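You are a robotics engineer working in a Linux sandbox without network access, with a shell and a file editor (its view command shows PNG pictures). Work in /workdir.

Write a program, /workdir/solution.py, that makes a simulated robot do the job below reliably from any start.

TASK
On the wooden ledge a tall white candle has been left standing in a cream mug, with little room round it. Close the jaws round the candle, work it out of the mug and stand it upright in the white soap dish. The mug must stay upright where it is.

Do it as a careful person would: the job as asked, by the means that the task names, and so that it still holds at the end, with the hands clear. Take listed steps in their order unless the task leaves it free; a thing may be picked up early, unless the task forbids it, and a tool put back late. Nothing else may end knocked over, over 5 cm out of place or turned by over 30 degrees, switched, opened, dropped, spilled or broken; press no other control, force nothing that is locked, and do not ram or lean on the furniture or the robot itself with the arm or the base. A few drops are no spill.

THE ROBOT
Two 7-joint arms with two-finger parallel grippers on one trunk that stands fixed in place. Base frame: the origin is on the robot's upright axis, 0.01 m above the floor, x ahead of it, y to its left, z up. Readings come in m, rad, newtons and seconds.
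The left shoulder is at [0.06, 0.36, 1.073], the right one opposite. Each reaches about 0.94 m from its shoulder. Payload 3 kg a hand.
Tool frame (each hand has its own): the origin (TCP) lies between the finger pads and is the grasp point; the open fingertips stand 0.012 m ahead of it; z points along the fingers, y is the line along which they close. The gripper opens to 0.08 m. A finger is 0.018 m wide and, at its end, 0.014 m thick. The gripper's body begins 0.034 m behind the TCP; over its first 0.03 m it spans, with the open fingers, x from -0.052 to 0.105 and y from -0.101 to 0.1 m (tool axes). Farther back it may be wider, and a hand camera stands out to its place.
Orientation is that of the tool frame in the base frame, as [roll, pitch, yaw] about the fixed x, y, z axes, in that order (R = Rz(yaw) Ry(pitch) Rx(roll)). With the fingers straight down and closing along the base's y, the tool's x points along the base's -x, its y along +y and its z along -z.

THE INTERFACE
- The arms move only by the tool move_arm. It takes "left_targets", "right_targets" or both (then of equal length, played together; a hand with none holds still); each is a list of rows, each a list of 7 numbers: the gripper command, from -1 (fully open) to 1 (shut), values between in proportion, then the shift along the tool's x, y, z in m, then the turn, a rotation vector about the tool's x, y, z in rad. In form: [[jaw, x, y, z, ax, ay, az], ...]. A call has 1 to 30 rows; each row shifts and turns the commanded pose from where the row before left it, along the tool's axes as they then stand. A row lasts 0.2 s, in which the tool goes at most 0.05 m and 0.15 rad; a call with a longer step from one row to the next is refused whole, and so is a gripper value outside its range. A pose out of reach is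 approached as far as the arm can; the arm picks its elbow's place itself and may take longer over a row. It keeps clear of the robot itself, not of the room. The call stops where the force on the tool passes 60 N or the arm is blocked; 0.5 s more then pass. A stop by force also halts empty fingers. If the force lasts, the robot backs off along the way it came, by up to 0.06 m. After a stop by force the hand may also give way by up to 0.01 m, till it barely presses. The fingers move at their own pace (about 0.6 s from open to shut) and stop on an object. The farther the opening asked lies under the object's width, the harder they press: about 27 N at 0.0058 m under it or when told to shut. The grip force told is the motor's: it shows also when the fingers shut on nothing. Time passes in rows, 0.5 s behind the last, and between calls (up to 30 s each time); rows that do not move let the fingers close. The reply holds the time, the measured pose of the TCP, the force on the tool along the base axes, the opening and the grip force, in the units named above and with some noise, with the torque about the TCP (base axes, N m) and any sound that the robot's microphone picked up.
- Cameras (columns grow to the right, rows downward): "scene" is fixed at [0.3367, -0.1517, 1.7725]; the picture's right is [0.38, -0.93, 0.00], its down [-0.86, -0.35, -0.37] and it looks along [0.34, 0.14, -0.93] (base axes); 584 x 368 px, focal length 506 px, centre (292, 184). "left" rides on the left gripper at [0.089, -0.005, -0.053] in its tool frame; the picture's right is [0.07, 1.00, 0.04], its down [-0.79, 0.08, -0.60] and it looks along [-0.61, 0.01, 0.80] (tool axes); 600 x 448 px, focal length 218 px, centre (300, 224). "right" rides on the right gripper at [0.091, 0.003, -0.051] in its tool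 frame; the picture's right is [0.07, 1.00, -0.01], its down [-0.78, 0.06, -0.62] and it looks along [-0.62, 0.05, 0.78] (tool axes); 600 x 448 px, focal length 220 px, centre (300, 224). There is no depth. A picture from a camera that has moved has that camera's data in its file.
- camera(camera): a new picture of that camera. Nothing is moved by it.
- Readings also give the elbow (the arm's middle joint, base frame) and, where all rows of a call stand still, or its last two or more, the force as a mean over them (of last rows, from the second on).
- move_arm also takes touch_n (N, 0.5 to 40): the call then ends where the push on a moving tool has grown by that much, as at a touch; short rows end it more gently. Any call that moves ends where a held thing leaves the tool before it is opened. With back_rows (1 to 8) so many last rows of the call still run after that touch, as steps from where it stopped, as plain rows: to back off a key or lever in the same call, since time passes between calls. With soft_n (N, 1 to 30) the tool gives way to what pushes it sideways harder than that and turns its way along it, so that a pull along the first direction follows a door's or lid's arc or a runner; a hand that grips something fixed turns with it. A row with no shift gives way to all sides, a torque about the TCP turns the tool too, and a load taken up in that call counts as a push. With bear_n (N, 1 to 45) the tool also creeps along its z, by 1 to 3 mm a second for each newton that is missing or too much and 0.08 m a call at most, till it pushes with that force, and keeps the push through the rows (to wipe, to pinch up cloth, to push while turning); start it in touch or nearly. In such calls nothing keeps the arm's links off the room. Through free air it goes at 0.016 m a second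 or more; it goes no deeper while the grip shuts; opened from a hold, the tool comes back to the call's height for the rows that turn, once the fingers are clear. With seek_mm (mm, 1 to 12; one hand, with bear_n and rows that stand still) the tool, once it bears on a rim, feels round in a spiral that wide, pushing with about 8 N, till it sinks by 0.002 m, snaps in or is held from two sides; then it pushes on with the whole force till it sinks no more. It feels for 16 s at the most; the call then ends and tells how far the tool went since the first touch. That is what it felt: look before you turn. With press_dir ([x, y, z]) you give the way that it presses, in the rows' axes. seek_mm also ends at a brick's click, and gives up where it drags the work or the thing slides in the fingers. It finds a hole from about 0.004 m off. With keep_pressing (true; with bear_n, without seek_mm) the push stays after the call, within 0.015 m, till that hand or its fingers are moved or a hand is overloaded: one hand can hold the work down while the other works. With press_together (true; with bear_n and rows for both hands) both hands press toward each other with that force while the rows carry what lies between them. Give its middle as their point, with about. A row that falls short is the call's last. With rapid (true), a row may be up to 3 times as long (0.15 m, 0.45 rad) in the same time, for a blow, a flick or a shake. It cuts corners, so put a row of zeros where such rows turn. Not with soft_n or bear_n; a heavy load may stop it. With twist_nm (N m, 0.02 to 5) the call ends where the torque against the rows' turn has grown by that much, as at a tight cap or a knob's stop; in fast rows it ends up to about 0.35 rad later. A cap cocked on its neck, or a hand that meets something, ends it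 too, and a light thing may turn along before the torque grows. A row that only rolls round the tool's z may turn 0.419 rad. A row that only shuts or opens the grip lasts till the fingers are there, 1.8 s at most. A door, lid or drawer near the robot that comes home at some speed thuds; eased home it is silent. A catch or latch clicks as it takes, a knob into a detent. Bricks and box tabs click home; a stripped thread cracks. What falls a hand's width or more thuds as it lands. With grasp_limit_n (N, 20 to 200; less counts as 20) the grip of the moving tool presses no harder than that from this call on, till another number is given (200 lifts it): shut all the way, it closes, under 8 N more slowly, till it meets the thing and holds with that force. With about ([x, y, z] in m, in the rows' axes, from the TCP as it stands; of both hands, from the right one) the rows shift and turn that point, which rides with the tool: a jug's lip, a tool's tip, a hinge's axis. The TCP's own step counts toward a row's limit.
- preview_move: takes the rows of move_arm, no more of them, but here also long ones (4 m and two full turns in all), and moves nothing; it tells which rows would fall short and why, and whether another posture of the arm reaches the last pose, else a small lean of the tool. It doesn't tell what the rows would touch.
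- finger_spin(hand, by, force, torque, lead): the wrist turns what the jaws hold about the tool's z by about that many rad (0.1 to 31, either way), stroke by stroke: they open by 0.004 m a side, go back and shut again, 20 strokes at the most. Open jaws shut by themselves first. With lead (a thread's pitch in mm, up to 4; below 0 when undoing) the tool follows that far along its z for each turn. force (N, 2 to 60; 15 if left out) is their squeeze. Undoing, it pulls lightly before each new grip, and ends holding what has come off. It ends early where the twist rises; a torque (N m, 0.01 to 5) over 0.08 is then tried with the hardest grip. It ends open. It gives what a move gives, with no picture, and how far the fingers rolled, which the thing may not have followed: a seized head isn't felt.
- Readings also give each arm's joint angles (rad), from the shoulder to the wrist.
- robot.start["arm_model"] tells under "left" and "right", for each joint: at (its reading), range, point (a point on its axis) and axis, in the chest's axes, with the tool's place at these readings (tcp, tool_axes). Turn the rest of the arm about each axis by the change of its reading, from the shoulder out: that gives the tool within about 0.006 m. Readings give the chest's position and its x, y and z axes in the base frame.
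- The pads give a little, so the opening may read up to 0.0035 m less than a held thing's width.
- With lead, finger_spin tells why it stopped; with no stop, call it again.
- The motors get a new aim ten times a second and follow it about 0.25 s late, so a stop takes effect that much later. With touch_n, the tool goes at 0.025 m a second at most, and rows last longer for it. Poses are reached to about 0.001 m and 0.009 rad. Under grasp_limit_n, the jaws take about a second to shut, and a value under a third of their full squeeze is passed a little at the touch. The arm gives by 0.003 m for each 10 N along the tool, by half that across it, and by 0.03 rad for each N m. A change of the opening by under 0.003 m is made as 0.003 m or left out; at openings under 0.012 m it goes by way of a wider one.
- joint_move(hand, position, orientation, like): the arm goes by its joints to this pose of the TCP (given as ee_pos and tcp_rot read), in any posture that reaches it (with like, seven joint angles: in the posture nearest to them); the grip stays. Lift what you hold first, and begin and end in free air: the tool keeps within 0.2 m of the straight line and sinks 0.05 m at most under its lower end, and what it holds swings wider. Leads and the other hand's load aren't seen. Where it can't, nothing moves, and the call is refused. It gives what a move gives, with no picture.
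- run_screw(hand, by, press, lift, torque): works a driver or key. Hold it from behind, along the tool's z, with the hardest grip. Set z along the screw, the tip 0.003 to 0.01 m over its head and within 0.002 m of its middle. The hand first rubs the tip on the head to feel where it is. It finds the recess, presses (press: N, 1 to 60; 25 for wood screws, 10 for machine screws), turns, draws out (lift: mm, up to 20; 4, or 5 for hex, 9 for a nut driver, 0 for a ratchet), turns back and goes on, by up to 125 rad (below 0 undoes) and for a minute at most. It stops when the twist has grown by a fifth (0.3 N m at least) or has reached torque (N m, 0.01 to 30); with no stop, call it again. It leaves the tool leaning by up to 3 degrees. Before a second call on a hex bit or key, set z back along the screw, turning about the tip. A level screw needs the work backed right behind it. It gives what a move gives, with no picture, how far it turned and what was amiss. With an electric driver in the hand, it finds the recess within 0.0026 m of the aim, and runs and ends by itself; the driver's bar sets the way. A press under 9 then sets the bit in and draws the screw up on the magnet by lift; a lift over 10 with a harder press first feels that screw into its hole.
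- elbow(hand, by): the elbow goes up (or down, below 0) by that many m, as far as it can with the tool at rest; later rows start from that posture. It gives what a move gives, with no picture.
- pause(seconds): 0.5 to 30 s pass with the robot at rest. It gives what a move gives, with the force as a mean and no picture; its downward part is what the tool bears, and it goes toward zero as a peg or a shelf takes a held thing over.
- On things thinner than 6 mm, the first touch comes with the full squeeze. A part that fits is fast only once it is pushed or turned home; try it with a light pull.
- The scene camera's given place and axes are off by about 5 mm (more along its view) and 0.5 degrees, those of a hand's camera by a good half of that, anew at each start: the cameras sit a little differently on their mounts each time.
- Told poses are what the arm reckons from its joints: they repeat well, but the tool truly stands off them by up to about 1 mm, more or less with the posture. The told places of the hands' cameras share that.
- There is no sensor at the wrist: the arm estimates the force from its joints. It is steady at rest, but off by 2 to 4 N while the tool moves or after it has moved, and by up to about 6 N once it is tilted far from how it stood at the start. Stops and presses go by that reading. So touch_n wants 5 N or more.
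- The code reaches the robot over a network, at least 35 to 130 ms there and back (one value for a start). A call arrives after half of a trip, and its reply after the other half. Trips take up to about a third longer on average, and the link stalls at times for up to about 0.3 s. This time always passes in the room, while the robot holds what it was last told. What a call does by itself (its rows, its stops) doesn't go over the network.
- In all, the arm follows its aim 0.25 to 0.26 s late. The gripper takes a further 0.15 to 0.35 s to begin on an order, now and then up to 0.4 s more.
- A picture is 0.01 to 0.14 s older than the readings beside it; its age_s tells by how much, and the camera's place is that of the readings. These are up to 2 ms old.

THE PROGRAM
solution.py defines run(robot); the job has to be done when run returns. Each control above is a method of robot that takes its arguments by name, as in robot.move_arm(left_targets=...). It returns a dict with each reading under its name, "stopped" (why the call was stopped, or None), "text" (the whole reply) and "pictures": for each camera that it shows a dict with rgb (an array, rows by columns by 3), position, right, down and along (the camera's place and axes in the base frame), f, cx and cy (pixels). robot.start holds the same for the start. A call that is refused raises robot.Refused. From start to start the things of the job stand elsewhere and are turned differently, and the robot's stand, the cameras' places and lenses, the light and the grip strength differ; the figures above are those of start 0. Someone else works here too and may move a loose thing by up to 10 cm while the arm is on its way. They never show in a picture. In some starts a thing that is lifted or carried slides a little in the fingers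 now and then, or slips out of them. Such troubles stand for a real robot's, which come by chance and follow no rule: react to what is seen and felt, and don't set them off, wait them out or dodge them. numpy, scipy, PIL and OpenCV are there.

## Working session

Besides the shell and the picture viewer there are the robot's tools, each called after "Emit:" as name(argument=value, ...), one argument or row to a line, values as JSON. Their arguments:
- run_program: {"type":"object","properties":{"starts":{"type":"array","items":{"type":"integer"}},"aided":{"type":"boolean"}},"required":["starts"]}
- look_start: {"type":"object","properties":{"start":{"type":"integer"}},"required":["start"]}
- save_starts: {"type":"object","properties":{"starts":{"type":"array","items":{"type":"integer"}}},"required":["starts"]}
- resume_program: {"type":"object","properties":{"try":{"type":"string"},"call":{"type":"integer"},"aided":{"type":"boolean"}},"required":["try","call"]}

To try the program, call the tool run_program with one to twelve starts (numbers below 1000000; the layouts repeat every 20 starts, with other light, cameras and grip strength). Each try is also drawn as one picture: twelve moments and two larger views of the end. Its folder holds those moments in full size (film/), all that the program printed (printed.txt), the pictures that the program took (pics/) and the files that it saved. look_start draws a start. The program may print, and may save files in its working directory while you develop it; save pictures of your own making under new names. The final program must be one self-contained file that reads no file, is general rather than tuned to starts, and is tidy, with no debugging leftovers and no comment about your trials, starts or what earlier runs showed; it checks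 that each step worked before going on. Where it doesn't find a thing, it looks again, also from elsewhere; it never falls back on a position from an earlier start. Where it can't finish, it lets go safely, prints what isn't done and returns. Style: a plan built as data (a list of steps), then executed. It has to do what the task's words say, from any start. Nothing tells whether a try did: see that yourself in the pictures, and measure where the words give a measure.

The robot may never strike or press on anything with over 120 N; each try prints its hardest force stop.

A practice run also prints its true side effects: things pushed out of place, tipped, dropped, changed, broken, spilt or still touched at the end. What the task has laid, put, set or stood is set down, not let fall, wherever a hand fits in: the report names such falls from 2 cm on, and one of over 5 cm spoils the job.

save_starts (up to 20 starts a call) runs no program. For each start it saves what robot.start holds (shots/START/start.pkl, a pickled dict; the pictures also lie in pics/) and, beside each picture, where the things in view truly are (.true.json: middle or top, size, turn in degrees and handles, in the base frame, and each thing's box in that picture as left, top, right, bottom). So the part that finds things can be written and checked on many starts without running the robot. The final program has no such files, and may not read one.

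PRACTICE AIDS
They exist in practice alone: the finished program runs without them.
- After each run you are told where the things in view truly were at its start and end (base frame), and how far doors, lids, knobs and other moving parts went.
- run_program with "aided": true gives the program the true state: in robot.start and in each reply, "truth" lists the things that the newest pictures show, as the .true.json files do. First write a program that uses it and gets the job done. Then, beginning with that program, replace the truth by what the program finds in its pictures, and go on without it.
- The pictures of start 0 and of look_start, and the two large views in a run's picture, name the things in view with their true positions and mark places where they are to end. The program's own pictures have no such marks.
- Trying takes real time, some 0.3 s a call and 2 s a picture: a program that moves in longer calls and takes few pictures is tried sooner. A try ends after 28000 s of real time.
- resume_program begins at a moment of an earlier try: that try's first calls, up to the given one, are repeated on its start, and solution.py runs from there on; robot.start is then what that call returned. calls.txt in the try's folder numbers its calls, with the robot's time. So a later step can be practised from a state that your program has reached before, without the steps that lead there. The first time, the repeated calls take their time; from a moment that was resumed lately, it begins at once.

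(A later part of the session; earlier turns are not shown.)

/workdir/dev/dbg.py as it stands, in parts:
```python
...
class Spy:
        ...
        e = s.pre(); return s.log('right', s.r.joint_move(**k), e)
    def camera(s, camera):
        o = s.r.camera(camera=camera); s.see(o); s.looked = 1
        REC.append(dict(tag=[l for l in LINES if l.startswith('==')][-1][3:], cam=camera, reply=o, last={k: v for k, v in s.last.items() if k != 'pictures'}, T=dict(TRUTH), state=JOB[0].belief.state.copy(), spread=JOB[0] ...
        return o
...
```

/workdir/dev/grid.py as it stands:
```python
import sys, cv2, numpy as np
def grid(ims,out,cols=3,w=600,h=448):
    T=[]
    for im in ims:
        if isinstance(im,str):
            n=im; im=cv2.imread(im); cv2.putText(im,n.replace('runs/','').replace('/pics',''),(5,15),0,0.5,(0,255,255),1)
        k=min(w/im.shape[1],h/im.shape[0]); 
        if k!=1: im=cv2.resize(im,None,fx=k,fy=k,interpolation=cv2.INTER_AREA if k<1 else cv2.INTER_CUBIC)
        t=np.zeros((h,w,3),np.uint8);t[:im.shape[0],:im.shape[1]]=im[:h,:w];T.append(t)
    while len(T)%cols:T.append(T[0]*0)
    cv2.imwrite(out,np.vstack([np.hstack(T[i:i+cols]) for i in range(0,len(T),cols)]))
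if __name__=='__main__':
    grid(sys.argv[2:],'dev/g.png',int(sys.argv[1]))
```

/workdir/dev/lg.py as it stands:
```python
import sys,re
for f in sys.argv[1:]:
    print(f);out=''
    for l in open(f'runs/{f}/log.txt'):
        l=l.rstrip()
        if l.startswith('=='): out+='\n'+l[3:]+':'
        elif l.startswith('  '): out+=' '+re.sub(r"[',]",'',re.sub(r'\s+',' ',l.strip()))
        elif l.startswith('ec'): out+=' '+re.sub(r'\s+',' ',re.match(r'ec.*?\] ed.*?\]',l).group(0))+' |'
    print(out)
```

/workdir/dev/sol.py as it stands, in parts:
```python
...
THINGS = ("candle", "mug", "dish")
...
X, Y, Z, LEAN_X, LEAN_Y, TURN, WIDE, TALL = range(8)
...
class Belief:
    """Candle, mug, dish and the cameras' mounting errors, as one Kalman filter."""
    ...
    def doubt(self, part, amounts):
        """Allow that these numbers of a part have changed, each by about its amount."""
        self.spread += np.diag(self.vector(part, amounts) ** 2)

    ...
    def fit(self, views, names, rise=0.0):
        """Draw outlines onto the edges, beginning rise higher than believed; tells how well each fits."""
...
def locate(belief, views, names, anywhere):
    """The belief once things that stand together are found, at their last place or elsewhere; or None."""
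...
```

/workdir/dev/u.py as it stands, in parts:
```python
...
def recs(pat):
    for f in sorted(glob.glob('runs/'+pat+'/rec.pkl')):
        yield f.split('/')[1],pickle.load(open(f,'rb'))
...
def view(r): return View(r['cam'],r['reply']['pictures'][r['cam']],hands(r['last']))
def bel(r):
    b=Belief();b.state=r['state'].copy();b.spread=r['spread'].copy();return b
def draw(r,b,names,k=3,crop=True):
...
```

Emit:
run_program(
  starts=[102,103,106,107,108,110,113,114,115,117,118,119],
  aided=true,
)

```text
start 102: the program ran to its end; ended at 53 s after 43 calls; force stops 0; side effects: none; picture: runs/009_start102/film.png
truly, at the start (base frame, m): tall pillar candle middle [0.762, 0.065, 1.023], turned 9.0 degrees; soap dish middle [0.735, -0.162, 0.933], turned 79.0 degrees; mug middle [0.759, 0.083, 0.969], turned 99.0 degrees; toilet roll middle [0.669, 0.274, 1.161], turned -96.0 degrees; toilet roll middle [0.695, 0.28, 1.065], turned -46.0 degrees; air freshener can middle [0.802, 0.188, 1.061], turned 43.0 degrees; toilet roll middle [0.697, 0.293, 0.969], turned -86.0 degrees
truly, at the end (base frame, m): tall pillar candle middle [0.736, -0.162, 1.021], turned -6.0 degrees; soap dish middle [0.736, -0.161, 0.933], turned 79.0 degrees; mug middle [0.759, 0.083, 0.969], turned 99.0 degrees; toilet roll middle [0.669, 0.274, 1.161], turned -96.0 degrees; toilet roll middle [0.695, 0.28, 1.065], turned -46.0 degrees; beige face flannel middle [0.757, -0.513, 0.924], its own corners [[0.844, -0.607, 0.925], [0.852, -0.43, 0.925], [0.674, -0.421, 0.925], [0.667, -0.598, 0.925]], 100% lying open; toilet roll middle [0.697, 0.293, 0.969], turned -86.0 degrees; air freshener can middle [0.802, 0.188, 1.061], turned 43.0 degrees
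The candle stands upright in the soap dish.

start 103: the program ran to its end; ended at 52 s after 43 calls; force stops 0; side effects: none; picture: runs/009_start103/film.png
truly, at the start (base frame, m): tall pillar candle middle [0.713, -0.113, 1.038], turned -23.0 degrees; soap dish middle [0.68, -0.412, 0.946], turned 72.0 degrees; mug middle [0.72, -0.097, 0.983], turned 67.0 degrees; toilet roll middle [0.702, 0.099, 1.175], turned -69.0 degrees; toilet roll middle [0.722, 0.116, 1.079], turned -19.0 degrees; air freshener can middle [0.777, 0.006, 1.07], turned 110.0 degrees; toilet roll middle [0.717, 0.129, 0.983], turned -59.0 degrees; beige face flannel middle [0.688, -0.59, 0.937], its own corners [[0.766, -0.692, 0.938], [0.789, -0.516, 0.938], [0.614, -0.492, 0.938], [0.59, -0.667, 0.938]], 100% lying open
truly, at the end (base frame, m): tall pillar candle middle [0.681, -0.412, 1.035], turned -49.0 degrees; soap dish middle [0.681, -0.412, 0.946], turned 72.0 degrees; mug middle [0.72, -0.096, 0.983], turned 67.0 degrees; beige face flannel middle [0.688, -0.59, 0.937], its own corners [[0.766, -0.692, 0.938], [0.789, -0.516, 0.938], [0.614, -0.492, 0.938], [0.59, -0.667, 0.938]], 100% lying open; toilet roll middle [0.702, 0.099, 1.175], turned -69.0 degrees; toilet roll middle [0.722, 0.116, 1.079], turned -19.0 degrees; air freshener can middle [0.777, 0.006, 1.07], turned 110.0 degrees; toilet roll middle [0.717, 0.129, 0.983], turned -59.0 degrees
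The candle stands upright in the soap dish.

start 106: the program ran to its end; ended at 19 s after 16 calls; force stops 0; side effects: none; picture: runs/009_start106/film.png
truly, at the start (base frame, m): tall pillar candle middle [0.722, -0.035, 1.029], turned 13.0 degrees; soap dish middle [0.663, -0.396, 0.932], turned -89.0 degrees; mug middle [0.717, -0.016, 0.971], turned 103.0 degrees; toilet roll middle [0.697, 0.183, 1.147], turned -74.0 degrees; toilet roll middle [0.717, 0.198, 1.056], turned -24.0 degrees; air freshener can middle [0.783, 0.069, 1.062], turned -2.0 degrees; toilet roll middle [0.714, 0.21, 0.966], turned -64.0 degrees
truly, at the end (base frame, m): tall pillar candle middle [0.722, -0.035, 1.029], turned 13.0 degrees; soap dish middle [0.663, -0.396, 0.932], turned -89.0 degrees; mug middle [0.717, -0.016, 0.971], turned 103.0 degrees; air freshener can middle [0.783, 0.069, 1.062], turned -2.0 degrees; toilet roll middle [0.697, 0.183, 1.147], turned -74.0 degrees; toilet roll middle [0.717, 0.198, 1.056], turned -24.0 degrees; toilet roll middle [0.714, 0.21, 0.966], turned -64.0 degrees; white hand towel middle [0.631, 0.508, 1.307], its own corners [[0.562, 0.507, 1.146], [0.58, 0.498, 0.977], [0.655, 0.599, 1.295], [0.634, 0.504, 1.685]], 10% lying open
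Could not bring the open jaws round the candle: the candle has been moved.
aint)
<run_path>.Setback: the candle has been moved

During handling of the above exception, another exception occurred:

Traceback (most recent call last):
  File "solution.py", line 818, in run
    plain_run(spy)
    ~~~~~~~~~^^^^^
  File "solution.py", line 760, in run
    worked = attempt(robot, job, step, after_setback=not worked)
  File "solution.py", line 751, in attempt
    job.arms.rest()
    ~~~~~~~~~~~~~^^
  File "solution.py", line 493, in rest
    self.reading = self.robot.pause(seconds=0.5)
                   ^^^^^^^^^^^^^^^^
AttributeError: 'Spy' object has no attribute 'pause'

start 107: the program ran to its end; ended at 52 s after 43 calls; force stops 0; side effects: none; picture: runs/009_start107/film.png
truly, at the start (base frame, m): tall pillar candle middle [0.725, -0.015, 1.035], turned 6.0 degrees; soap dish middle [0.697, -0.328, 0.949], turned 87.0 degrees; mug middle [0.723, 0.002, 0.984], turned 96.0 degrees; toilet roll middle [0.702, 0.199, 1.166], turned -113.0 degrees; toilet roll middle [0.728, 0.197, 1.075], turned -63.0 degrees; air freshener can middle [0.786, 0.088, 1.079], turned 17.0 degrees; toilet roll middle [0.733, 0.209, 0.984], turned -103.0 degrees; white hand towel middle [0.634, 0.496, 1.326], its own corners [[0.565, 0.493, 1.164], [0.584, 0.485, 0.995], [0.657, 0.587, 1.313], [0.637, 0.492, 1.703]], 10% lying open
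truly, at the end (base frame, m): tall pillar candle middle [0.696, -0.327, 1.032], turned -26.0 degrees; soap dish middle [0.696, -0.328, 0.949], turned 86.0 degrees; mug middle [0.723, 0.002, 0.984], turned 96.0 degrees; beige face flannel middle [0.689, -0.601, 0.942], its own corners [[0.768, -0.702, 0.942], [0.789, -0.526, 0.942], [0.613, -0.504, 0.942], [0.592, -0.68, 0.942]], 100% lying open; toilet roll middle [0.702, 0.199, 1.166], turned -113.0 degrees; toilet roll middle [0.728, 0.197, 1.075], turned -63.0 degrees; air freshener can middle [0.786, 0.088, 1.079], turned 17.0 degrees; toilet roll middle [0.733, 0.209, 0.984], turned -103.0 degrees
The candle stands upright in the soap dish.

start 108: the program ran to its end; ended at 48 s after 43 calls; force stops 0; side effects: none; picture: runs/009_start108/film.png
truly, at the start (base frame, m): tall pillar candle middle [0.757, -0.027, 1.036], turned 13.0 degrees; soap dish middle [0.687, -0.235, 0.948], turned 60.0 degrees; mug middle [0.753, -0.01, 0.984], turned 103.0 degrees; toilet roll middle [0.7, 0.232, 1.172], turned -126.0 degrees; toilet roll middle [0.725, 0.225, 1.078], turned -76.0 degrees; air freshener can middle [0.81, 0.106, 1.082], turned 66.0 degrees; toilet roll middle [0.733, 0.236, 0.985], turned -116.0 degrees; white hand towel middle [0.679, 0.488, 1.325], its own corners [[0.61, 0.489, 1.163], [0.628, 0.479, 0.994], [0.706, 0.578, 1.312], [0.682, 0.483, 1.702]], 10% lying open
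truly, at the end (base frame, m): tall pillar candle middle [0.687, -0.234, 1.033], turned -1.0 degrees; soap dish middle [0.687, -0.235, 0.948], turned 60.0 degrees; mug middle [0.753, -0.01, 0.984], turned 103.0 degrees; toilet roll middle [0.7, 0.232, 1.172], turned -126.0 degrees; toilet roll middle [0.725, 0.225, 1.078], turned -76.0 degrees; beige face flannel middle [0.678, -0.611, 0.941], its own corners [[0.753, -0.716, 0.941], [0.782, -0.541, 0.941], [0.608, -0.51, 0.941], [0.578, -0.684, 0.941]], 100% lying open; toilet roll middle [0.733, 0.236, 0.985], turned -116.0 degrees; air freshener can middle [0.81, 0.106, 1.082], turned 66.0 degrees
The candle stands upright in the soap dish.

start 110: the program ran to its end; ended at 49 s after 43 calls; force stops 0; side effects: none; picture: runs/009_start110/film.png
truly, at the start (base frame, m): tall pillar candle middle [0.682, -0.161, 1.039], turned 11.0 degrees; soap dish middle [0.666, -0.356, 0.948], turned 129.0 degrees; mug middle [0.678, -0.143, 0.985], turned 101.0 degrees; toilet roll middle [0.64, 0.078, 1.169], turned -117.0 degrees; toilet roll middle [0.665, 0.074, 1.076], turned -67.0 degrees; air freshener can middle [0.758, -0.015, 1.071], turned 57.0 degrees; toilet roll middle [0.671, 0.086, 0.983], turned -107.0 degrees; beige face flannel middle [0.61, -0.653, 0.94], its own corners [[0.683, -0.758, 0.94], [0.716, -0.584, 0.94], [0.541, -0.551, 0.94], [0.509, -0.724, 0.94]], 100% lying open; white hand towel middle [0.628, 0.446, 1.324], its own corners [[0.559, 0.448, 1.162], [0.577, 0.438, 0.993], [0.658, 0.535, 1.312], [0.632, 0.441, 1.702]], 10% lying open
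truly, at the end (base frame, m): tall pillar candle middle [0.667, -0.356, 1.036], turned -6.0 degrees; soap dish middle [0.666, -0.356, 0.948], turned 129.0 degrees; mug middle [0.678, -0.143, 0.985], turned 101.0 degrees; toilet roll middle [0.64, 0.078, 1.169], turned -117.0 degrees; toilet roll middle [0.665, 0.074, 1.076], turned -67.0 degrees; beige face flannel middle [0.61, -0.653, 0.94], its own corners [[0.683, -0.758, 0.94], [0.716, -0.584, 0.94], [0.541, -0.551, 0.94], [0.509, -0.724, 0.94]], 100% lying open; toilet roll middle [0.671, 0.086, 0.983], turned -107.0 degrees; air freshener can middle [0.758, -0.015, 1.071], turned 57.0 degrees
The candle stands upright in the soap dish.

start 113: the program ran to its end; ended at 31 s after 25 calls; force stops 0; side effects: candle is still touched; picture: runs/009_start113/film.png
truly, at the start (base frame, m): tall pillar candle middle [0.708, -0.13, 1.031], turned -13.0 degrees; soap dish middle [0.709, -0.382, 0.936], turned -174.0 degrees; mug middle [0.712, -0.112, 0.974], turned 77.0 degrees; toilet roll middle [0.699, 0.107, 1.162], turned -21.0 degrees; toilet roll middle [0.7, 0.133, 1.067], turned 29.0 degrees; air freshener can middle [0.781, 0.002, 1.066], turned 91.0 degrees; toilet roll middle [0.687, 0.138, 0.972], turned -11.0 degrees; beige face flannel middle [0.681, -0.623, 0.928], its own corners [[0.76, -0.724, 0.928], [0.782, -0.548, 0.928], [0.606, -0.525, 0.928], [0.584, -0.7, 0.928]], 100% lying open
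truly, at the end (base frame, m): tall pillar candle middle [0.709, -0.131, 1.045], turned -10.0 degrees; soap dish middle [0.709, -0.382, 0.936], turned -174.0 degrees; mug middle [0.712, -0.111, 0.974], turned 77.0 degrees; air freshener can middle [0.781, 0.002, 1.066], turned 91.0 degrees; toilet roll middle [0.699, 0.107, 1.162], turned -21.0 degrees; toilet roll middle [0.7, 0.133, 1.067], turned 29.0 degrees; toilet roll middle [0.687, 0.138, 0.972], turned -11.0 degrees; white hand towel middle [0.635, 0.475, 1.312], its own corners [[0.566, 0.473, 1.15], [0.585, 0.464, 0.981], [0.659, 0.566, 1.299], [0.639, 0.471, 1.69]], 10% lying open
Could not work the candle out of the mug: the candle has slid too far in the jaws.
h>.Setback: the candle has slid too far in the jaws

During handling of the above exception, another exception occurred:

Traceback (most recent call last):
  File "solution.py", line 818, in run
    plain_run(spy)
    ~~~~~~~~~^^^^^
  File "solution.py", line 760, in run
    worked = attempt(robot, job, step, after_setback=not worked)
  File "solution.py", line 751, in attempt
    job.arms.rest()
    ~~~~~~~~~~~~~^^
  File "solution.py", line 493, in rest
    self.reading = self.robot.pause(seconds=0.5)
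                   ^^^^^^^^^^^^^^^^
AttributeError: 'Spy' object has no attribute 'pause'

start 114: the program ran to its end; ended at 29 s after 25 calls; force stops 0; side effects: candle is still touched; picture: runs/009_start114/film.png
truly, at the start (base frame, m): tall pillar candle middle [0.705, 0.015, 1.027], turned 8.0 degrees; soap dish middle [0.694, -0.134, 0.94], turned -22.0 degrees; mug middle [0.702, 0.032, 0.975], turned 98.0 degrees; toilet roll middle [0.624, 0.214, 1.171], turned -73.0 degrees; toilet roll middle [0.645, 0.23, 1.075], turned -23.0 degrees; air freshener can middle [0.732, 0.153, 1.066], turned 50.0 degrees; toilet roll middle [0.641, 0.243, 0.978], turned -63.0 degrees
truly, at the end (base frame, m): tall pillar candle middle [0.704, 0.014, 1.068], turned 6.0 degrees; soap dish middle [0.694, -0.134, 0.94], turned -22.0 degrees; mug middle [0.702, 0.032, 0.975], turned 98.0 degrees; air freshener can middle [0.732, 0.153, 1.066], turned 50.0 degrees; toilet roll middle [0.624, 0.214, 1.171], turned -73.0 degrees; toilet roll middle [0.645, 0.23, 1.075], turned -23.0 degrees; toilet roll middle [0.641, 0.243, 0.978], turned -63.0 degrees
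Could not work the candle out of the mug: the candle has slid too far in the jaws.
h>.Setback: the candle has slid too far in the jaws

During handling of the above exception, another exception occurred:

Traceback (most recent call last):
  File "solution.py", line 818, in run
    plain_run(spy)
    ~~~~~~~~~^^^^^
  File "solution.py", line 760, in run
    worked = attempt(robot, job, step, after_setback=not worked)
  File "solution.py", line 751, in attempt
    job.arms.rest()
    ~~~~~~~~~~~~~^^
  File "solution.py", line 493, in rest
    self.reading = self.robot.pause(seconds=0.5)
                   ^^^^^^^^^^^^^^^^
AttributeError: 'Spy' object has no attribute 'pause'

start 115: the program ran to its end; ended at 31 s after 25 calls; force stops 0; side effects: candle is still touched; picture: runs/009_start115/film.png
truly, at the start (base frame, m): tall pillar candle middle [0.665, 0.015, 1.023], turned 5.0 degrees; soap dish middle [0.639, -0.121, 0.935], turned 124.0 degrees; mug middle [0.664, 0.032, 0.971], turned 95.0 degrees; toilet roll middle [0.611, 0.237, 1.15], turned -79.0 degrees; toilet roll middle [0.633, 0.249, 1.06], turned -29.0 degrees; air freshener can middle [0.707, 0.143, 1.064], turned 45.0 degrees; toilet roll middle [0.63, 0.262, 0.97], turned -69.0 degrees; beige face flannel middle [0.717, -0.464, 0.928], its own corners [[0.81, -0.553, 0.928], [0.807, -0.376, 0.928], [0.629, -0.378, 0.928], [0.633, -0.555, 0.928]], 100% lying open
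truly, at the end (base frame, m): tall pillar candle middle [0.666, 0.015, 1.072], turned 2.0 degrees; soap dish middle [0.639, -0.121, 0.935], turned 124.0 degrees; mug middle [0.664, 0.032, 0.971], turned 95.0 degrees; air freshener can middle [0.707, 0.143, 1.064], turned 45.0 degrees; toilet roll middle [0.611, 0.237, 1.15], turned -79.0 degrees; toilet roll middle [0.633, 0.249, 1.06], turned -29.0 degrees; toilet roll middle [0.63, 0.262, 0.97], turned -69.0 degrees
Could not work the candle out of the mug: the candle has slid too far in the jaws.
h>.Setback: the candle has slid too far in the jaws

During handling of the above exception, another exception occurred:

Traceback (most recent call last):
  File "solution.py", line 818, in run
    plain_run(spy)
    ~~~~~~~~~^^^^^
  File "solution.py", line 760, in run
    worked = attempt(robot, job, step, after_setback=not worked)
  File "solution.py", line 751, in attempt
    job.arms.rest()
    ~~~~~~~~~~~~~^^
  File "solution.py", line 493, in rest
    self.reading = self.robot.pause(seconds=0.5)
                   ^^^^^^^^^^^^^^^^
AttributeError: 'Spy' object has no attribute 'pause'

start 117: the program ran to its end; ended at 49 s after 43 calls; force stops 0; side effects: none; picture: runs/009_start117/film.png
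truly, at the start (base frame, m): tall pillar candle middle [0.662, 0.02, 1.031], turned 14.0 degrees; soap dish middle [0.673, -0.297, 0.941], turned -171.0 degrees; mug middle [0.657, 0.037, 0.977], turned 104.0 degrees; toilet roll middle [0.602, 0.244, 1.16], turned -104.0 degrees; toilet roll middle [0.628, 0.246, 1.068], turned -54.0 degrees; air freshener can middle [0.692, 0.161, 1.07], turned 56.0 degrees; toilet roll middle [0.631, 0.259, 0.976], turned -94.0 degrees; beige face flannel middle [0.704, -0.482, 0.933], its own corners [[0.797, -0.571, 0.933], [0.794, -0.394, 0.933], [0.616, -0.397, 0.933], [0.62, -0.573, 0.933]], 100% lying open
truly, at the end (base frame, m): tall pillar candle middle [0.675, -0.297, 1.028], turned -12.0 degrees; soap dish middle [0.673, -0.298, 0.941], turned -171.0 degrees; mug middle [0.657, 0.037, 0.977], turned 104.0 degrees; toilet roll middle [0.602, 0.244, 1.16], turned -104.0 degrees; beige face flannel middle [0.704, -0.482, 0.933], its own corners [[0.797, -0.571, 0.933], [0.794, -0.394, 0.933], [0.616, -0.397, 0.933], [0.62, -0.573, 0.933]], 100% lying open; toilet roll middle [0.628, 0.246, 1.068], turned -54.0 degrees; air freshener can middle [0.692, 0.161, 1.07], turned 56.0 degrees; toilet roll middle [0.631, 0.259, 0.976], turned -94.0 degrees
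The candle stands upright in the soap dish.

start 118: the program ran to its end; ended at 52 s after 43 calls; force stops 0; side effects: none; picture: runs/009_start118/film.png
truly, at the start (base frame, m): tall pillar candle middle [0.713, -0.057, 1.026], turned 17.0 degrees; soap dish middle [0.633, -0.318, 0.937], turned 101.0 degrees; mug middle [0.708, -0.04, 0.973], turned 107.0 degrees; toilet roll middle [0.708, 0.163, 1.152], turned -86.0 degrees; toilet roll middle [0.731, 0.173, 1.062], turned -36.0 degrees; air freshener can middle [0.774, 0.074, 1.069], turned 59.0 degrees; toilet roll middle [0.73, 0.186, 0.972], turned -76.0 degrees; beige face flannel middle [0.682, -0.573, 0.929], its own corners [[0.764, -0.672, 0.93], [0.782, -0.496, 0.93], [0.605, -0.477, 0.93], [0.588, -0.653, 0.93]], 100% lying open
truly, at the end (base frame, m): tall pillar candle middle [0.632, -0.319, 1.023], turned -3.0 degrees; soap dish middle [0.633, -0.318, 0.937], turned 101.0 degrees; mug middle [0.708, -0.04, 0.973], turned 107.0 degrees; toilet roll middle [0.708, 0.163, 1.152], turned -86.0 degrees; beige face flannel middle [0.682, -0.573, 0.929], its own corners [[0.764, -0.672, 0.93], [0.782, -0.496, 0.93], [0.605, -0.477, 0.93], [0.588, -0.653, 0.93]], 100% lying open; toilet roll middle [0.731, 0.173, 1.062], turned -36.0 degrees; air freshener can middle [0.774, 0.074, 1.069], turned 59.0 degrees; toilet roll middle [0.73, 0.186, 0.972], turned -76.0 degrees
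The candle stands upright in the soap dish.

start 119: the program ran to its end; ended at 54 s after 45 calls; force stops 0; side effects: none; picture: runs/009_start119/film.png
truly, at the start (base frame, m): tall pillar candle middle [0.702, 0.078, 1.03], turned 2.0 degrees; soap dish middle [0.665, -0.207, 0.932], turned 69.0 degrees; mug middle [0.701, 0.097, 0.972], turned 92.0 degrees; toilet roll middle [0.649, 0.284, 1.164], turned -84.0 degrees; toilet roll middle [0.674, 0.296, 1.066], turned -34.0 degrees; air freshener can middle [0.773, 0.247, 1.064], turned 63.0 degrees; white hand towel middle [0.58, 0.518, 1.307], its own corners [[0.511, 0.509, 1.146], [0.531, 0.502, 0.977], [0.594, 0.611, 1.295], [0.584, 0.514, 1.685]], 10% lying open; toilet roll middle [0.672, 0.31, 0.969], turned -74.0 degrees
truly, at the end (base frame, m): tall pillar candle middle [0.666, -0.206, 1.027], turned -15.0 degrees; soap dish middle [0.666, -0.207, 0.932], turned 69.0 degrees; mug middle [0.701, 0.097, 0.972], turned 92.0 degrees; toilet roll middle [0.649, 0.284, 1.164], turned -84.0 degrees; toilet roll middle [0.674, 0.296, 1.066], turned -34.0 degrees; toilet roll middle [0.672, 0.31, 0.969], turned -74.0 degrees; air freshener can middle [0.773, 0.247, 1.064], turned 63.0 degrees; beige face flannel middle [0.743, -0.568, 0.923], its own corners [[0.832, -0.661, 0.923], [0.835, -0.483, 0.923], [0.658, -0.479, 0.923], [0.655, -0.656, 0.923]], 100% lying open; white hand towel middle [0.58, 0.518, 1.307], its own corners [[0.511, 0.509, 1.146], [0.531, 0.502, 0.977], [0.594, 0.611, 1.295], [0.584, 0.514, 1.685]], 10% lying open
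The candle stands upright in the soap dish.
```

```bash
cd /workdir && sed -i 's/^    def camera(s, camera):/    def pause(s, **k):\n        e = s.pre(); return s.log("right", s.r.pause(**k), e)\n&/' dev/dbg.py && python3 dev/st.py 009; python3 dev/lg.py 009_start106; sed -n '/== lift/,$p' runs/009_start113/log.txt | head -5; wc -l dev/sol.py
cat > dev/t3.py <<'E'
from u import *
for n,rec in recs('009_start106'):
    print([r['tag'] for r in rec])
    r=rec[-1];b=bel(r);names=['candle','mug'] if len(rec)<10 else ['candle']
    f=locate(b,[view(r)],names,False);print(b['candle']*1000,f['candle']*1000,b['mug']*1000,f['mug']*1000)
    grid([draw(rec[-2],b,['candle','mug'],4),draw(r,b,names,3),draw(r,f,names,3)],'dev/g.png',3,500,800)
E
python3 dev/t3.py
```

```text
009_start102 seat [-0.1] rel [ 0.3 -0.3  0.3] off [ 0. -1.] mug 0 dish 1 t 0 0
009_start103 seat [-0.0] rel [-0.7 -0.3  0.2] off [0. 0.] mug 1 dish 1 t 0 0
009_start106 seat [] rel [] off [ 59. 361.] mug 0 dish 0 t 0 0 reach:the candle has been moved
009_start107 seat [-0.2] rel [ 3.6 -1.7 -1.2] off [0. 1.] mug 0 dish 1 t 0 0 c-6.0
009_start108 seat [0.1] rel [-0.7  0.3  0. ] off [0. 1.] mug 0 dish 0 t 0 0
009_start110 seat [-0.1] rel [-0.6  0.7  0.2] off [1. 0.] mug 0 dish 0 t 0 0
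009_start113 seat [] rel [] off [  0. 251.] mug 1 dish 0 t 0 0 l-57.0 lift:the candle has slid too far in
009_start114 seat [] rel [] off [ 10. 148.] mug 0 dish 0 t 0 0 l-29.4 lift:the candle has slid too far in
009_start115 seat [] rel [] off [ 27. 136.] mug 0 dish 0 t 0 0 l-21.7 lift:the candle has slid too far in
009_start117 seat [0.4] rel [-0.3  1.1  0.6] off [2. 1.] mug 0 dish 1 t 0 0
009_start118 seat [0.2] rel [ 0.6  0.2 -0.4] off [-1. -1.] mug 0 dish 0 t 0 0
009_start119 seat [-0.5] rel [-0.3  0.1 -0.9] off [0. 1.] mug 0 dish 1 t 0 0 l-24.5
survey [s,l,r][dish] 12 med 0.93 min 0.86@009_start106 0.87@009_start117
survey [s,l,r][candle,mug] 12 med 0.78 min 0.59@009_start106 0.68@009_start107
inspect [r][dish] 36 med 0.91 min 0.81@009_start103 0.81@009_start106
reach [r][candle,mug] 34 med 0.78 min 0.68@009_start106 0.69@009_start107
reach [r][candle] 11 med 0.95 min 0.88@009_start118 0.9@009_start110
hold r 52 med 0.93 min 0.73@009_start117 0.76@009_start118
lift [l][mug] 8 med 0.74 min 0.7@009_start102 0.71@009_start118
carry [l][dish] 8 med 0.87 min 0.81@009_start107 0.82@009_start103
set_down [l][dish] 8 med 0.82 min 0.72@009_start107 0.75@009_start103
verify [r,l][candle] 8 med 0.8 min 0.78@009_start102 0.78@009_start117
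verify [r,l][mug] 8 med 0.78 min 0.74@009_start117 0.75@009_start108
verify [r,l][dish] 8 med 0.84 min 0.81@009_start107 0.83@009_start103
009_start106

prepare:
survey: [s l r] [dish] [0. 0.86 0.22 0.17] [s l r] [candle mug] [0. 0.59 0.12 0.08]
inspect: ec[-6.1 -4.6 3.5] ed[-2.6 -7.2 4.3] | [r] [dish] [0.56 0.89 0.39 0.35] ec[-5.4 -4.5 2.4] ed[-0.9 2.2 2.7] | [r] [dish] [0.81 0.87 0.29 0.17] ec[-3.6 -3.6 3.3] ed[1.8 2. 2.9] | [r] [dish] [0.9 0.91 0.38 0.39]
reach: ec[-3.3 -3.6 3. ] ed[2. 1.8 2.7] | [r] [candle mug] [0.58 0.68 0.09 0.03] !! the candle has been moved File "solution.py" line 746 in attempt step.action(job) ~~~~~~~~~~~^^^^^ File "solution.py" line 635 in reach require(not self.find(self.look("right") group) "the candle has been moved") ~~~~~~~^^^^^^^^^^^^^^^^^^^^^^^^^^^^^^^^^^^^^^^^^^^^^^^^^^^^^^^^^^^^^^^^^^^^^^^ File "solution.py" line 420 in require raise Setback(complaint) File "solution.py" line 818 in run plain_run(spy) ~~~~~~~~~^^^^^ File "solution.py" line 760 in run worked = attempt(robot job step after_setback=not worked) File "solution.py" line 751 in attempt job.arms.rest() ~~~~~~~~~~~~~^^ File "solution.py" line 493 in rest self.reading = self.robot.pause(seconds=0.5) ^^^^^^^^^^^^^^^^ ec[0.7 3.8 3. ] ed[2.5 1.8 2.8] |
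== lift
 30.5 right [0.705, -0.1344, 1.1511] F [-1.1, 3.5, -4.7] w 0.0604 t[0.709, -0.131, 1.045]t0 m[0.712, -0.111, 0.974]t0 s[0.709, -0.382, 0.936]t0  
   hold r 0.88 -57.0
   !! the candle has slid too far in the jaws
Traceback (most recent call last):
773 dev/sol.py
['survey', 'survey', 'survey', 'inspect', 'inspect', 'inspect', 'reach']
[ 718.7  -38.7  930.1   -0.     0.8    0.  1070.5 1072.7] [ 722.7  -31.3  930.2   -0.     0.8    0.  1066.6 1071.3] [ 718.   -39.1  923.6    0.     0.     0.  1091.4 1087.5] [ 722.1  -32.2  923.7    0.     0.     0.  1094.6 1089.3]
```

View /workdir/dev/g.png

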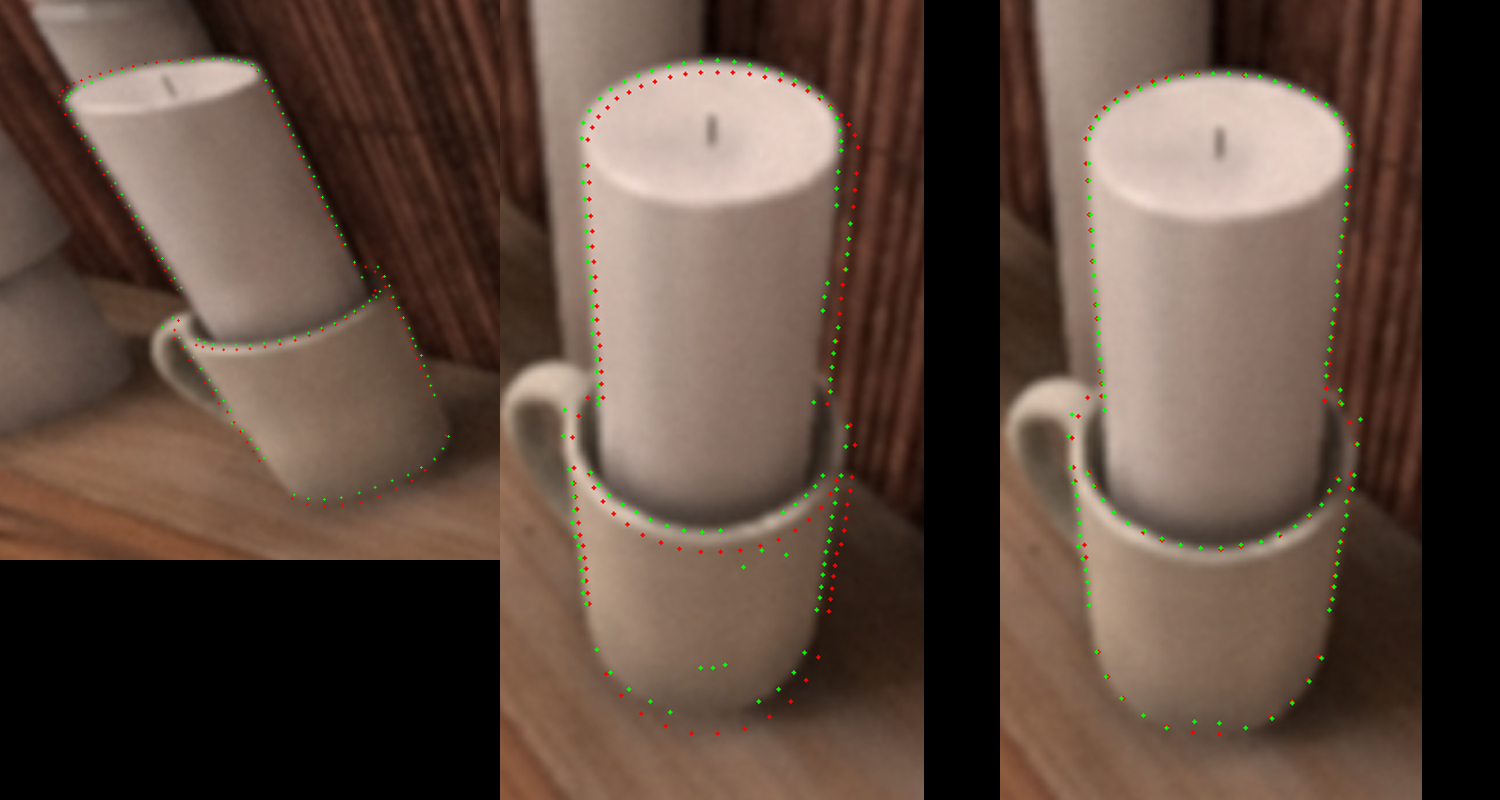

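```bash
cd /workdir && python3 dev/lg.py 009_start107; cat >> dev/u.py <<'E'
def true(T):
    c,m,d=T['tall pillar candle'],T['mug'],T['soap dish'];s=c['size'][2]/.19
    a=np.radians(m['yaw']);b=Belief()
    b['candle'][:]=[*c['centre'][:2],(c['centre'][2]+sum(c['foot_top_z']))/3-.095*s,0,0,0,s,s]
    b['mug'][:]=[m['centre'][0]-.018*s*np.cos(a),m['centre'][1]-.018*s*np.sin(a),m['foot_top_z'][0],0,0,0,s,s]
    b['dish'][:]=[*d['centre'][:2],d['foot_top_z'][0],0,0,np.radians(d['yaw']),s,s]
    b.spread[:24]=0;b.spread[:,:24]=0
    for n in THINGS:b.doubt(n,{X:.0003,Y:.0003,Z:.0003,TURN:.01,WIDE:.02,TALL:.01})
    return b
E
cat > dev/t3.py <<'E'
from u import *
for n,rec in list(recs('009_start10[67]'))+list(recs('009_start110')):
    print(n)
    for r in rec:
        if r['tag'] in('lift','carry','set_down') and r['cam']=='right':continue
        b=true(r['T']);b.spread[24:,24:]*=4;v=view(r);m=b.fit([v],THINGS);t=true(r['T'])
        print(r['tag'],r['cam'][0],r['reply']['pictures'][r['cam']]['age_s'],round(v.focal),m*100,b[r['cam']]*1000,np.array([b[k][WIDE]-t[k][WIDE] for k in THINGS])*1000)
E
python3 dev/t3.py
```

```text
009_start107

prepare:
survey: [s l r] [dish] [0.13 0.89 0.49 0.47] [s l r] [candle mug] [0.07 0.68 0.18 0.13]
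inspect: ec[-2.6 -2.1 -1.6] ed[-1.4 -3.2 -1.4] | [r] [dish] [0.95 0.96 0.38 0.35] ec[-3.3 -2. -0.3] ed[-2.3 -2.2 0.2] | [r] [dish] [0.89 0.91 0.25 0.35] ec[-1.4 -1.5 -0.8] ed[-0. -2.6 -0.7] | [r] [dish] [0.96 0.96 0.28 0.24]
reach: ec[-1.2 -1.4 -0.8] ed[ 0.2 -2.6 -0.7] | [r] [candle mug] [0.69 0.67 0.09 0.34] ec[-0.3 -1. -0. ] ed[ 0.3 -1.4 -0.1] | [r] [candle mug] [0.78 0.79 0.1 0.09] ec[-0.4 -1. 0.1] ed[ 0.2 -1.4 0. ] | [r] [candle mug] [0.77 0.46 0.16 0.37] ec[ 0.2 -0.8 -0.2] ed[ 0.6 -1.6 -0.3] | [r] [candle] [0.92 0.92 0.24 0.21]
grip: ec[-0. -0.8 -0.1] ed[ 0.4 -1.5 -0.2] |
lift: hold r 0.83 1.1 [l] [mug] [0.72 0.72 0.19 0.06] ec[-0.1 0.3 1.3] ed[-0.3 -0.3 0.1] | hold r 0.91 -0.6
carry: ec[-0.7 -0.2 0.6] ed[-0.2 -0.3 0.1] | hold r 0.93 -6.0 ec[-0.9 0.7 -0. ] ed[-0.3 -0.3 0.1] | hold r 0.94 -0.4 [l] [dish] [0.81 0.8 0.62 0.26]
set_down: ec[-0.9 0.1 -1.7] ed[ 0. -0.4 -0.6] | hold r 0.93 -1.7 [l] [dish] [0.58 0.72 0.68 0.03] ec[ 0. -0.5 -1.7] ed[-3.6 1.2 -0.5] | hold r 0.95 -0.0 seat -0.2
release: ec[-0.1 -0.1 -0.7] ed[-2.6 1.2 -0.5] |
verify: [r l] [candle] [0.8 0.8 0.26 0.31] [r l] [mug] [0.78 0.78 0.15 0.15] [r l] [dish] [0.81 0.8 0.6 0.54] end [ 0.5 1.2 -0.2] [-0.001 0. ] ec[-0.4 0.3 -1.2] ed[-0.8 0.1 -1.1] |
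009_start106
survey s 0.071 506 [84.2 83.5 94.4] [ 5.5  1.4 -3.2 -5.4 -7.2  9.9] [-3.3 26.9 -0.6]
survey l 0.038 231 [93.4 79.8 91.4] [ 3.7 -0.9  1.1  1.4  4.1 -0.5] [ 5.9 28.5 -3.5]
survey r 0.014 222 [82.3 60.1 96.5] [ 1.5 -0.3 -1.9  1.7 -0.2  2.3] [ 5.7 33.4 14.9]
inspect r 0.039 222 [92.  58.2 91.3] [ 1.9  0.4 -2.1  3.1 -2.5  1.7] [16.7 38.  12.1]
inspect r 0.03 222 [91.8 62.4 90.7] [ 1.5  1.8 -2.3  4.6 -1.   3.2] [ 6.3 33.7  3.9]
inspect r 0.029 222 [88.5 62.4 90.6] [ 1.6  0.5 -1.8  2.3 -0.4  2.7] [15.9 34.4  9. ]
reach r 0.014 222 [85.4 66.7  0. ] [ 2.5  2.5  0.3  4.5 -0.9  5.1] [-18.   26.8   0. ]
009_start107
survey s 0.072 506 [73.2 79.2 94.5] [ 3.9  1.7 -2.9  3.5 -1.   7.4] [-12.1  17.7   6.1]
survey l 0.024 221 [92.2 67.7 80.9] [ 1.5  1.7  0.4 -1.2 -1.7 -1.4] [14.3 28.3 15.4]
survey r 0.023 220 [88.1 65.2 95.8] [-1.6 -1.6  4.2  2.2 -3.   0.7] [ 4.9 31.1 10.7]
inspect r 0.041 220 [89.7 68.5 95.4] [-1.7 -1.8  3.9  1.6 -2.8  2.1] [ 9.3 29.9 10.4]
inspect r 0.04 220 [91.6 76.7 91.9] [-2.1 -1.3  3.7  1.4 -2.6  2. ] [-8.1 31.6  1.6]
inspect r 0.018 220 [93.1 71.1 95.3] [-1.7 -1.6  4.1  1.  -3.2  0.9] [10.8 32.4  6.2]
reach r 0.046 220 [88.8 68.6  0. ] [-1.4  0.1  4.3  6.  -3.1  2.4] [-1.2 26.5  0. ]
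reach r 0.036 220 [89.4 79.   0. ] [-1.4 -0.2  4.5  6.6 -2.7  2.5] [-3.  25.3  0. ]
reach r 0.022 220 [49.7 58.7  0. ] [ 1.6 -1.4  6.2  3.8 -9.6 13.6] [36.7  1.3  0. ]
reach r 0.028 220 [92.4  0.3  0. ] [-1.3 -1.7  2.5  1.  -1.4  1.2] [ 5.  -1.2  0. ]
lift l 0.023 221 [85.5 63.4 80.9] [-0.1  1.4 -0.8 -3.   0.4  0.6] [12.3 20.4 22.4]
carry l 0.034 221 [70.1 78.8 82.9] [ 0.6  0.2 -3.  -4.2  1.1 -0.6] [19.1 33.9 26.2]
set_down l 0.043 221 [87.3 78.3 65.5] [ 0.8 -0.4 -3.1 -5.9  0.5 -0.2] [25.3 33.9 33. ]
verify r 0.03 220 [89.2 79.  87.1] [-1.2 -1.3  4.3  1.  -4.1  1.1] [ 2.7 31.6  9.8]
verify l 0.037 221 [75.8 77.3 77.7] [ 1.3  0.2 -3.3 -5.6 -1.1 -2.6] [23.7 33.5 29.6]
009_start110
survey s 0.09 506 [88.4 74.  94. ] [-0.8  1.2 -5.3 -3.9 -2.1  2.9] [-1.2 26.7  5.8]
survey l 0.014 273 [94.3 73.  90.7] [ 2.3  2.5 -0.4 -4.3 -0.3 -0.6] [ 5.7 27.7 -1.2]
survey r 0.031 231 [87.3 70.4 94.2] [-1.   2.5 -0.  -2.5 -6.7  3.8] [-0.2 26.7  4.2]
inspect r 0.034 231 [88.7 69.4 94.3] [-2.2  2.5  0.3 -2.5 -4.1  3.3] [12.  27.2  3.4]
inspect r 0.028 231 [95.6 64.6 90. ] [-1.8  2.1  0.  -3.7 -6.5  4.8] [-2.5 30.2 -3.1]
inspect r 0.038 231 [92.9 73.4 92.2] [-1.6  2.1  0.7 -5.3 -7.1  3.9] [ 0.3 31.7  0. ]
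reach r 0.025 231 [91.5 79.2 39.3] [-2.4  3.3  0.1  0.2 -3.7  6.6] [ 4.9 27.5 14.8]
reach r 0.045 231 [95.6 78.2  0. ] [-2.   3.1  1.1  1.4 -5.6  5.2] [-8.6 19.7  0. ]
reach r 0.041 231 [97.4 80.   0. ] [-2.1  2.6  0.6  0.6 -5.2  5. ] [-9.4 20.8  0. ]
reach r 0.041 231 [90.2  1.7  0. ] [-2.1  1.7 -1.  -2.2 -2.8  2.7] [-2.1  0.5  0. ]
lift l 0.042 273 [92.2 70.  78.4] [ 0.9  2.6  0.6 -4.4  1.3  0.2] [ 8.4 26.  -8.8]
carry l 0.021 273 [85.  80.6 93.1] [ 1.7  2.4 -1.3 -4.5 -0.3 -0.9] [ 8.7 32.9 -4.1]
set_down l 0.021 273 [90.1 82.8 89.3] [ 1.4  1.2 -0.7 -7.   0.7  0.6] [ 6.  34.   3.4]
verify r 0.029 231 [85.1 70.8 75.2] [-2.   2.   0.4 -4.  -5.9  1. ] [ 6.9 31.6 -3.9]
verify l 0.019 273 [80.5 84.1 89.3] [ 2.   2.1 -0.1 -5.2 -0.1 -0.9] [ 3.6 32.5  1.8]
```

```bash
cd /workdir && cat > dev/t3.py <<'E'
from u import *
ims=[]
for n,rec in recs('009_start1*'):
    for r in rec:
        if r['cam']=='left' and r['tag']=='set_down':
            b=true(r['T']);b.fit([view(r)],['candle']);ims.append(draw(r,b,['dish'],6))
for n,rec in recs('009_start106'):
    vs=[view(r) for r in rec[:3]];b=locate(Belief(),vs,['dish'],True)
    for r in rec[:3]:ims.append(draw(r,b,['dish'],6))
    print(b['dish']*1000,true(rec[2]['T'])['dish']*1000,b.state[24:]*1000)
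    ims.append(draw(rec[2],bel(rec[3]),['dish'],6));print(bel(rec[3]).state*1000)
grid(ims,'dev/g.png',4,420,340)
E
python3 dev/t3.py
```

```text
[ 661.8 -405.5  921.2    0.    -0.  1593.8 1071.  1069. ] [  663.   -396.    920.      0.      0.  -1553.3  1068.4  1068.4] [-0.3  0.3  0.   0.  -0.4 -1.  -0.4 -0.3  0.5  0.5 -1.1  0.1  2.1  3.4 -2.3 -6.6  6.1  3.6]
[ 715.9  -39.7  931.6    0.1    0.7    0.  1064.1 1062.4  714.8  -40.1  925.     0.     0.     0.  1085.  1078.5  660.4 -403.2  924.5   -0.    -0.  1595.1 1069.4 1069.6   -1.    -0.2    0.6   -0.4
   -0.8   -4.7   -1.1   -0.9    1.     2.2   -1.8    4.3    3.5    4.8   -9.1   -6.3    1.4    0.3]
```

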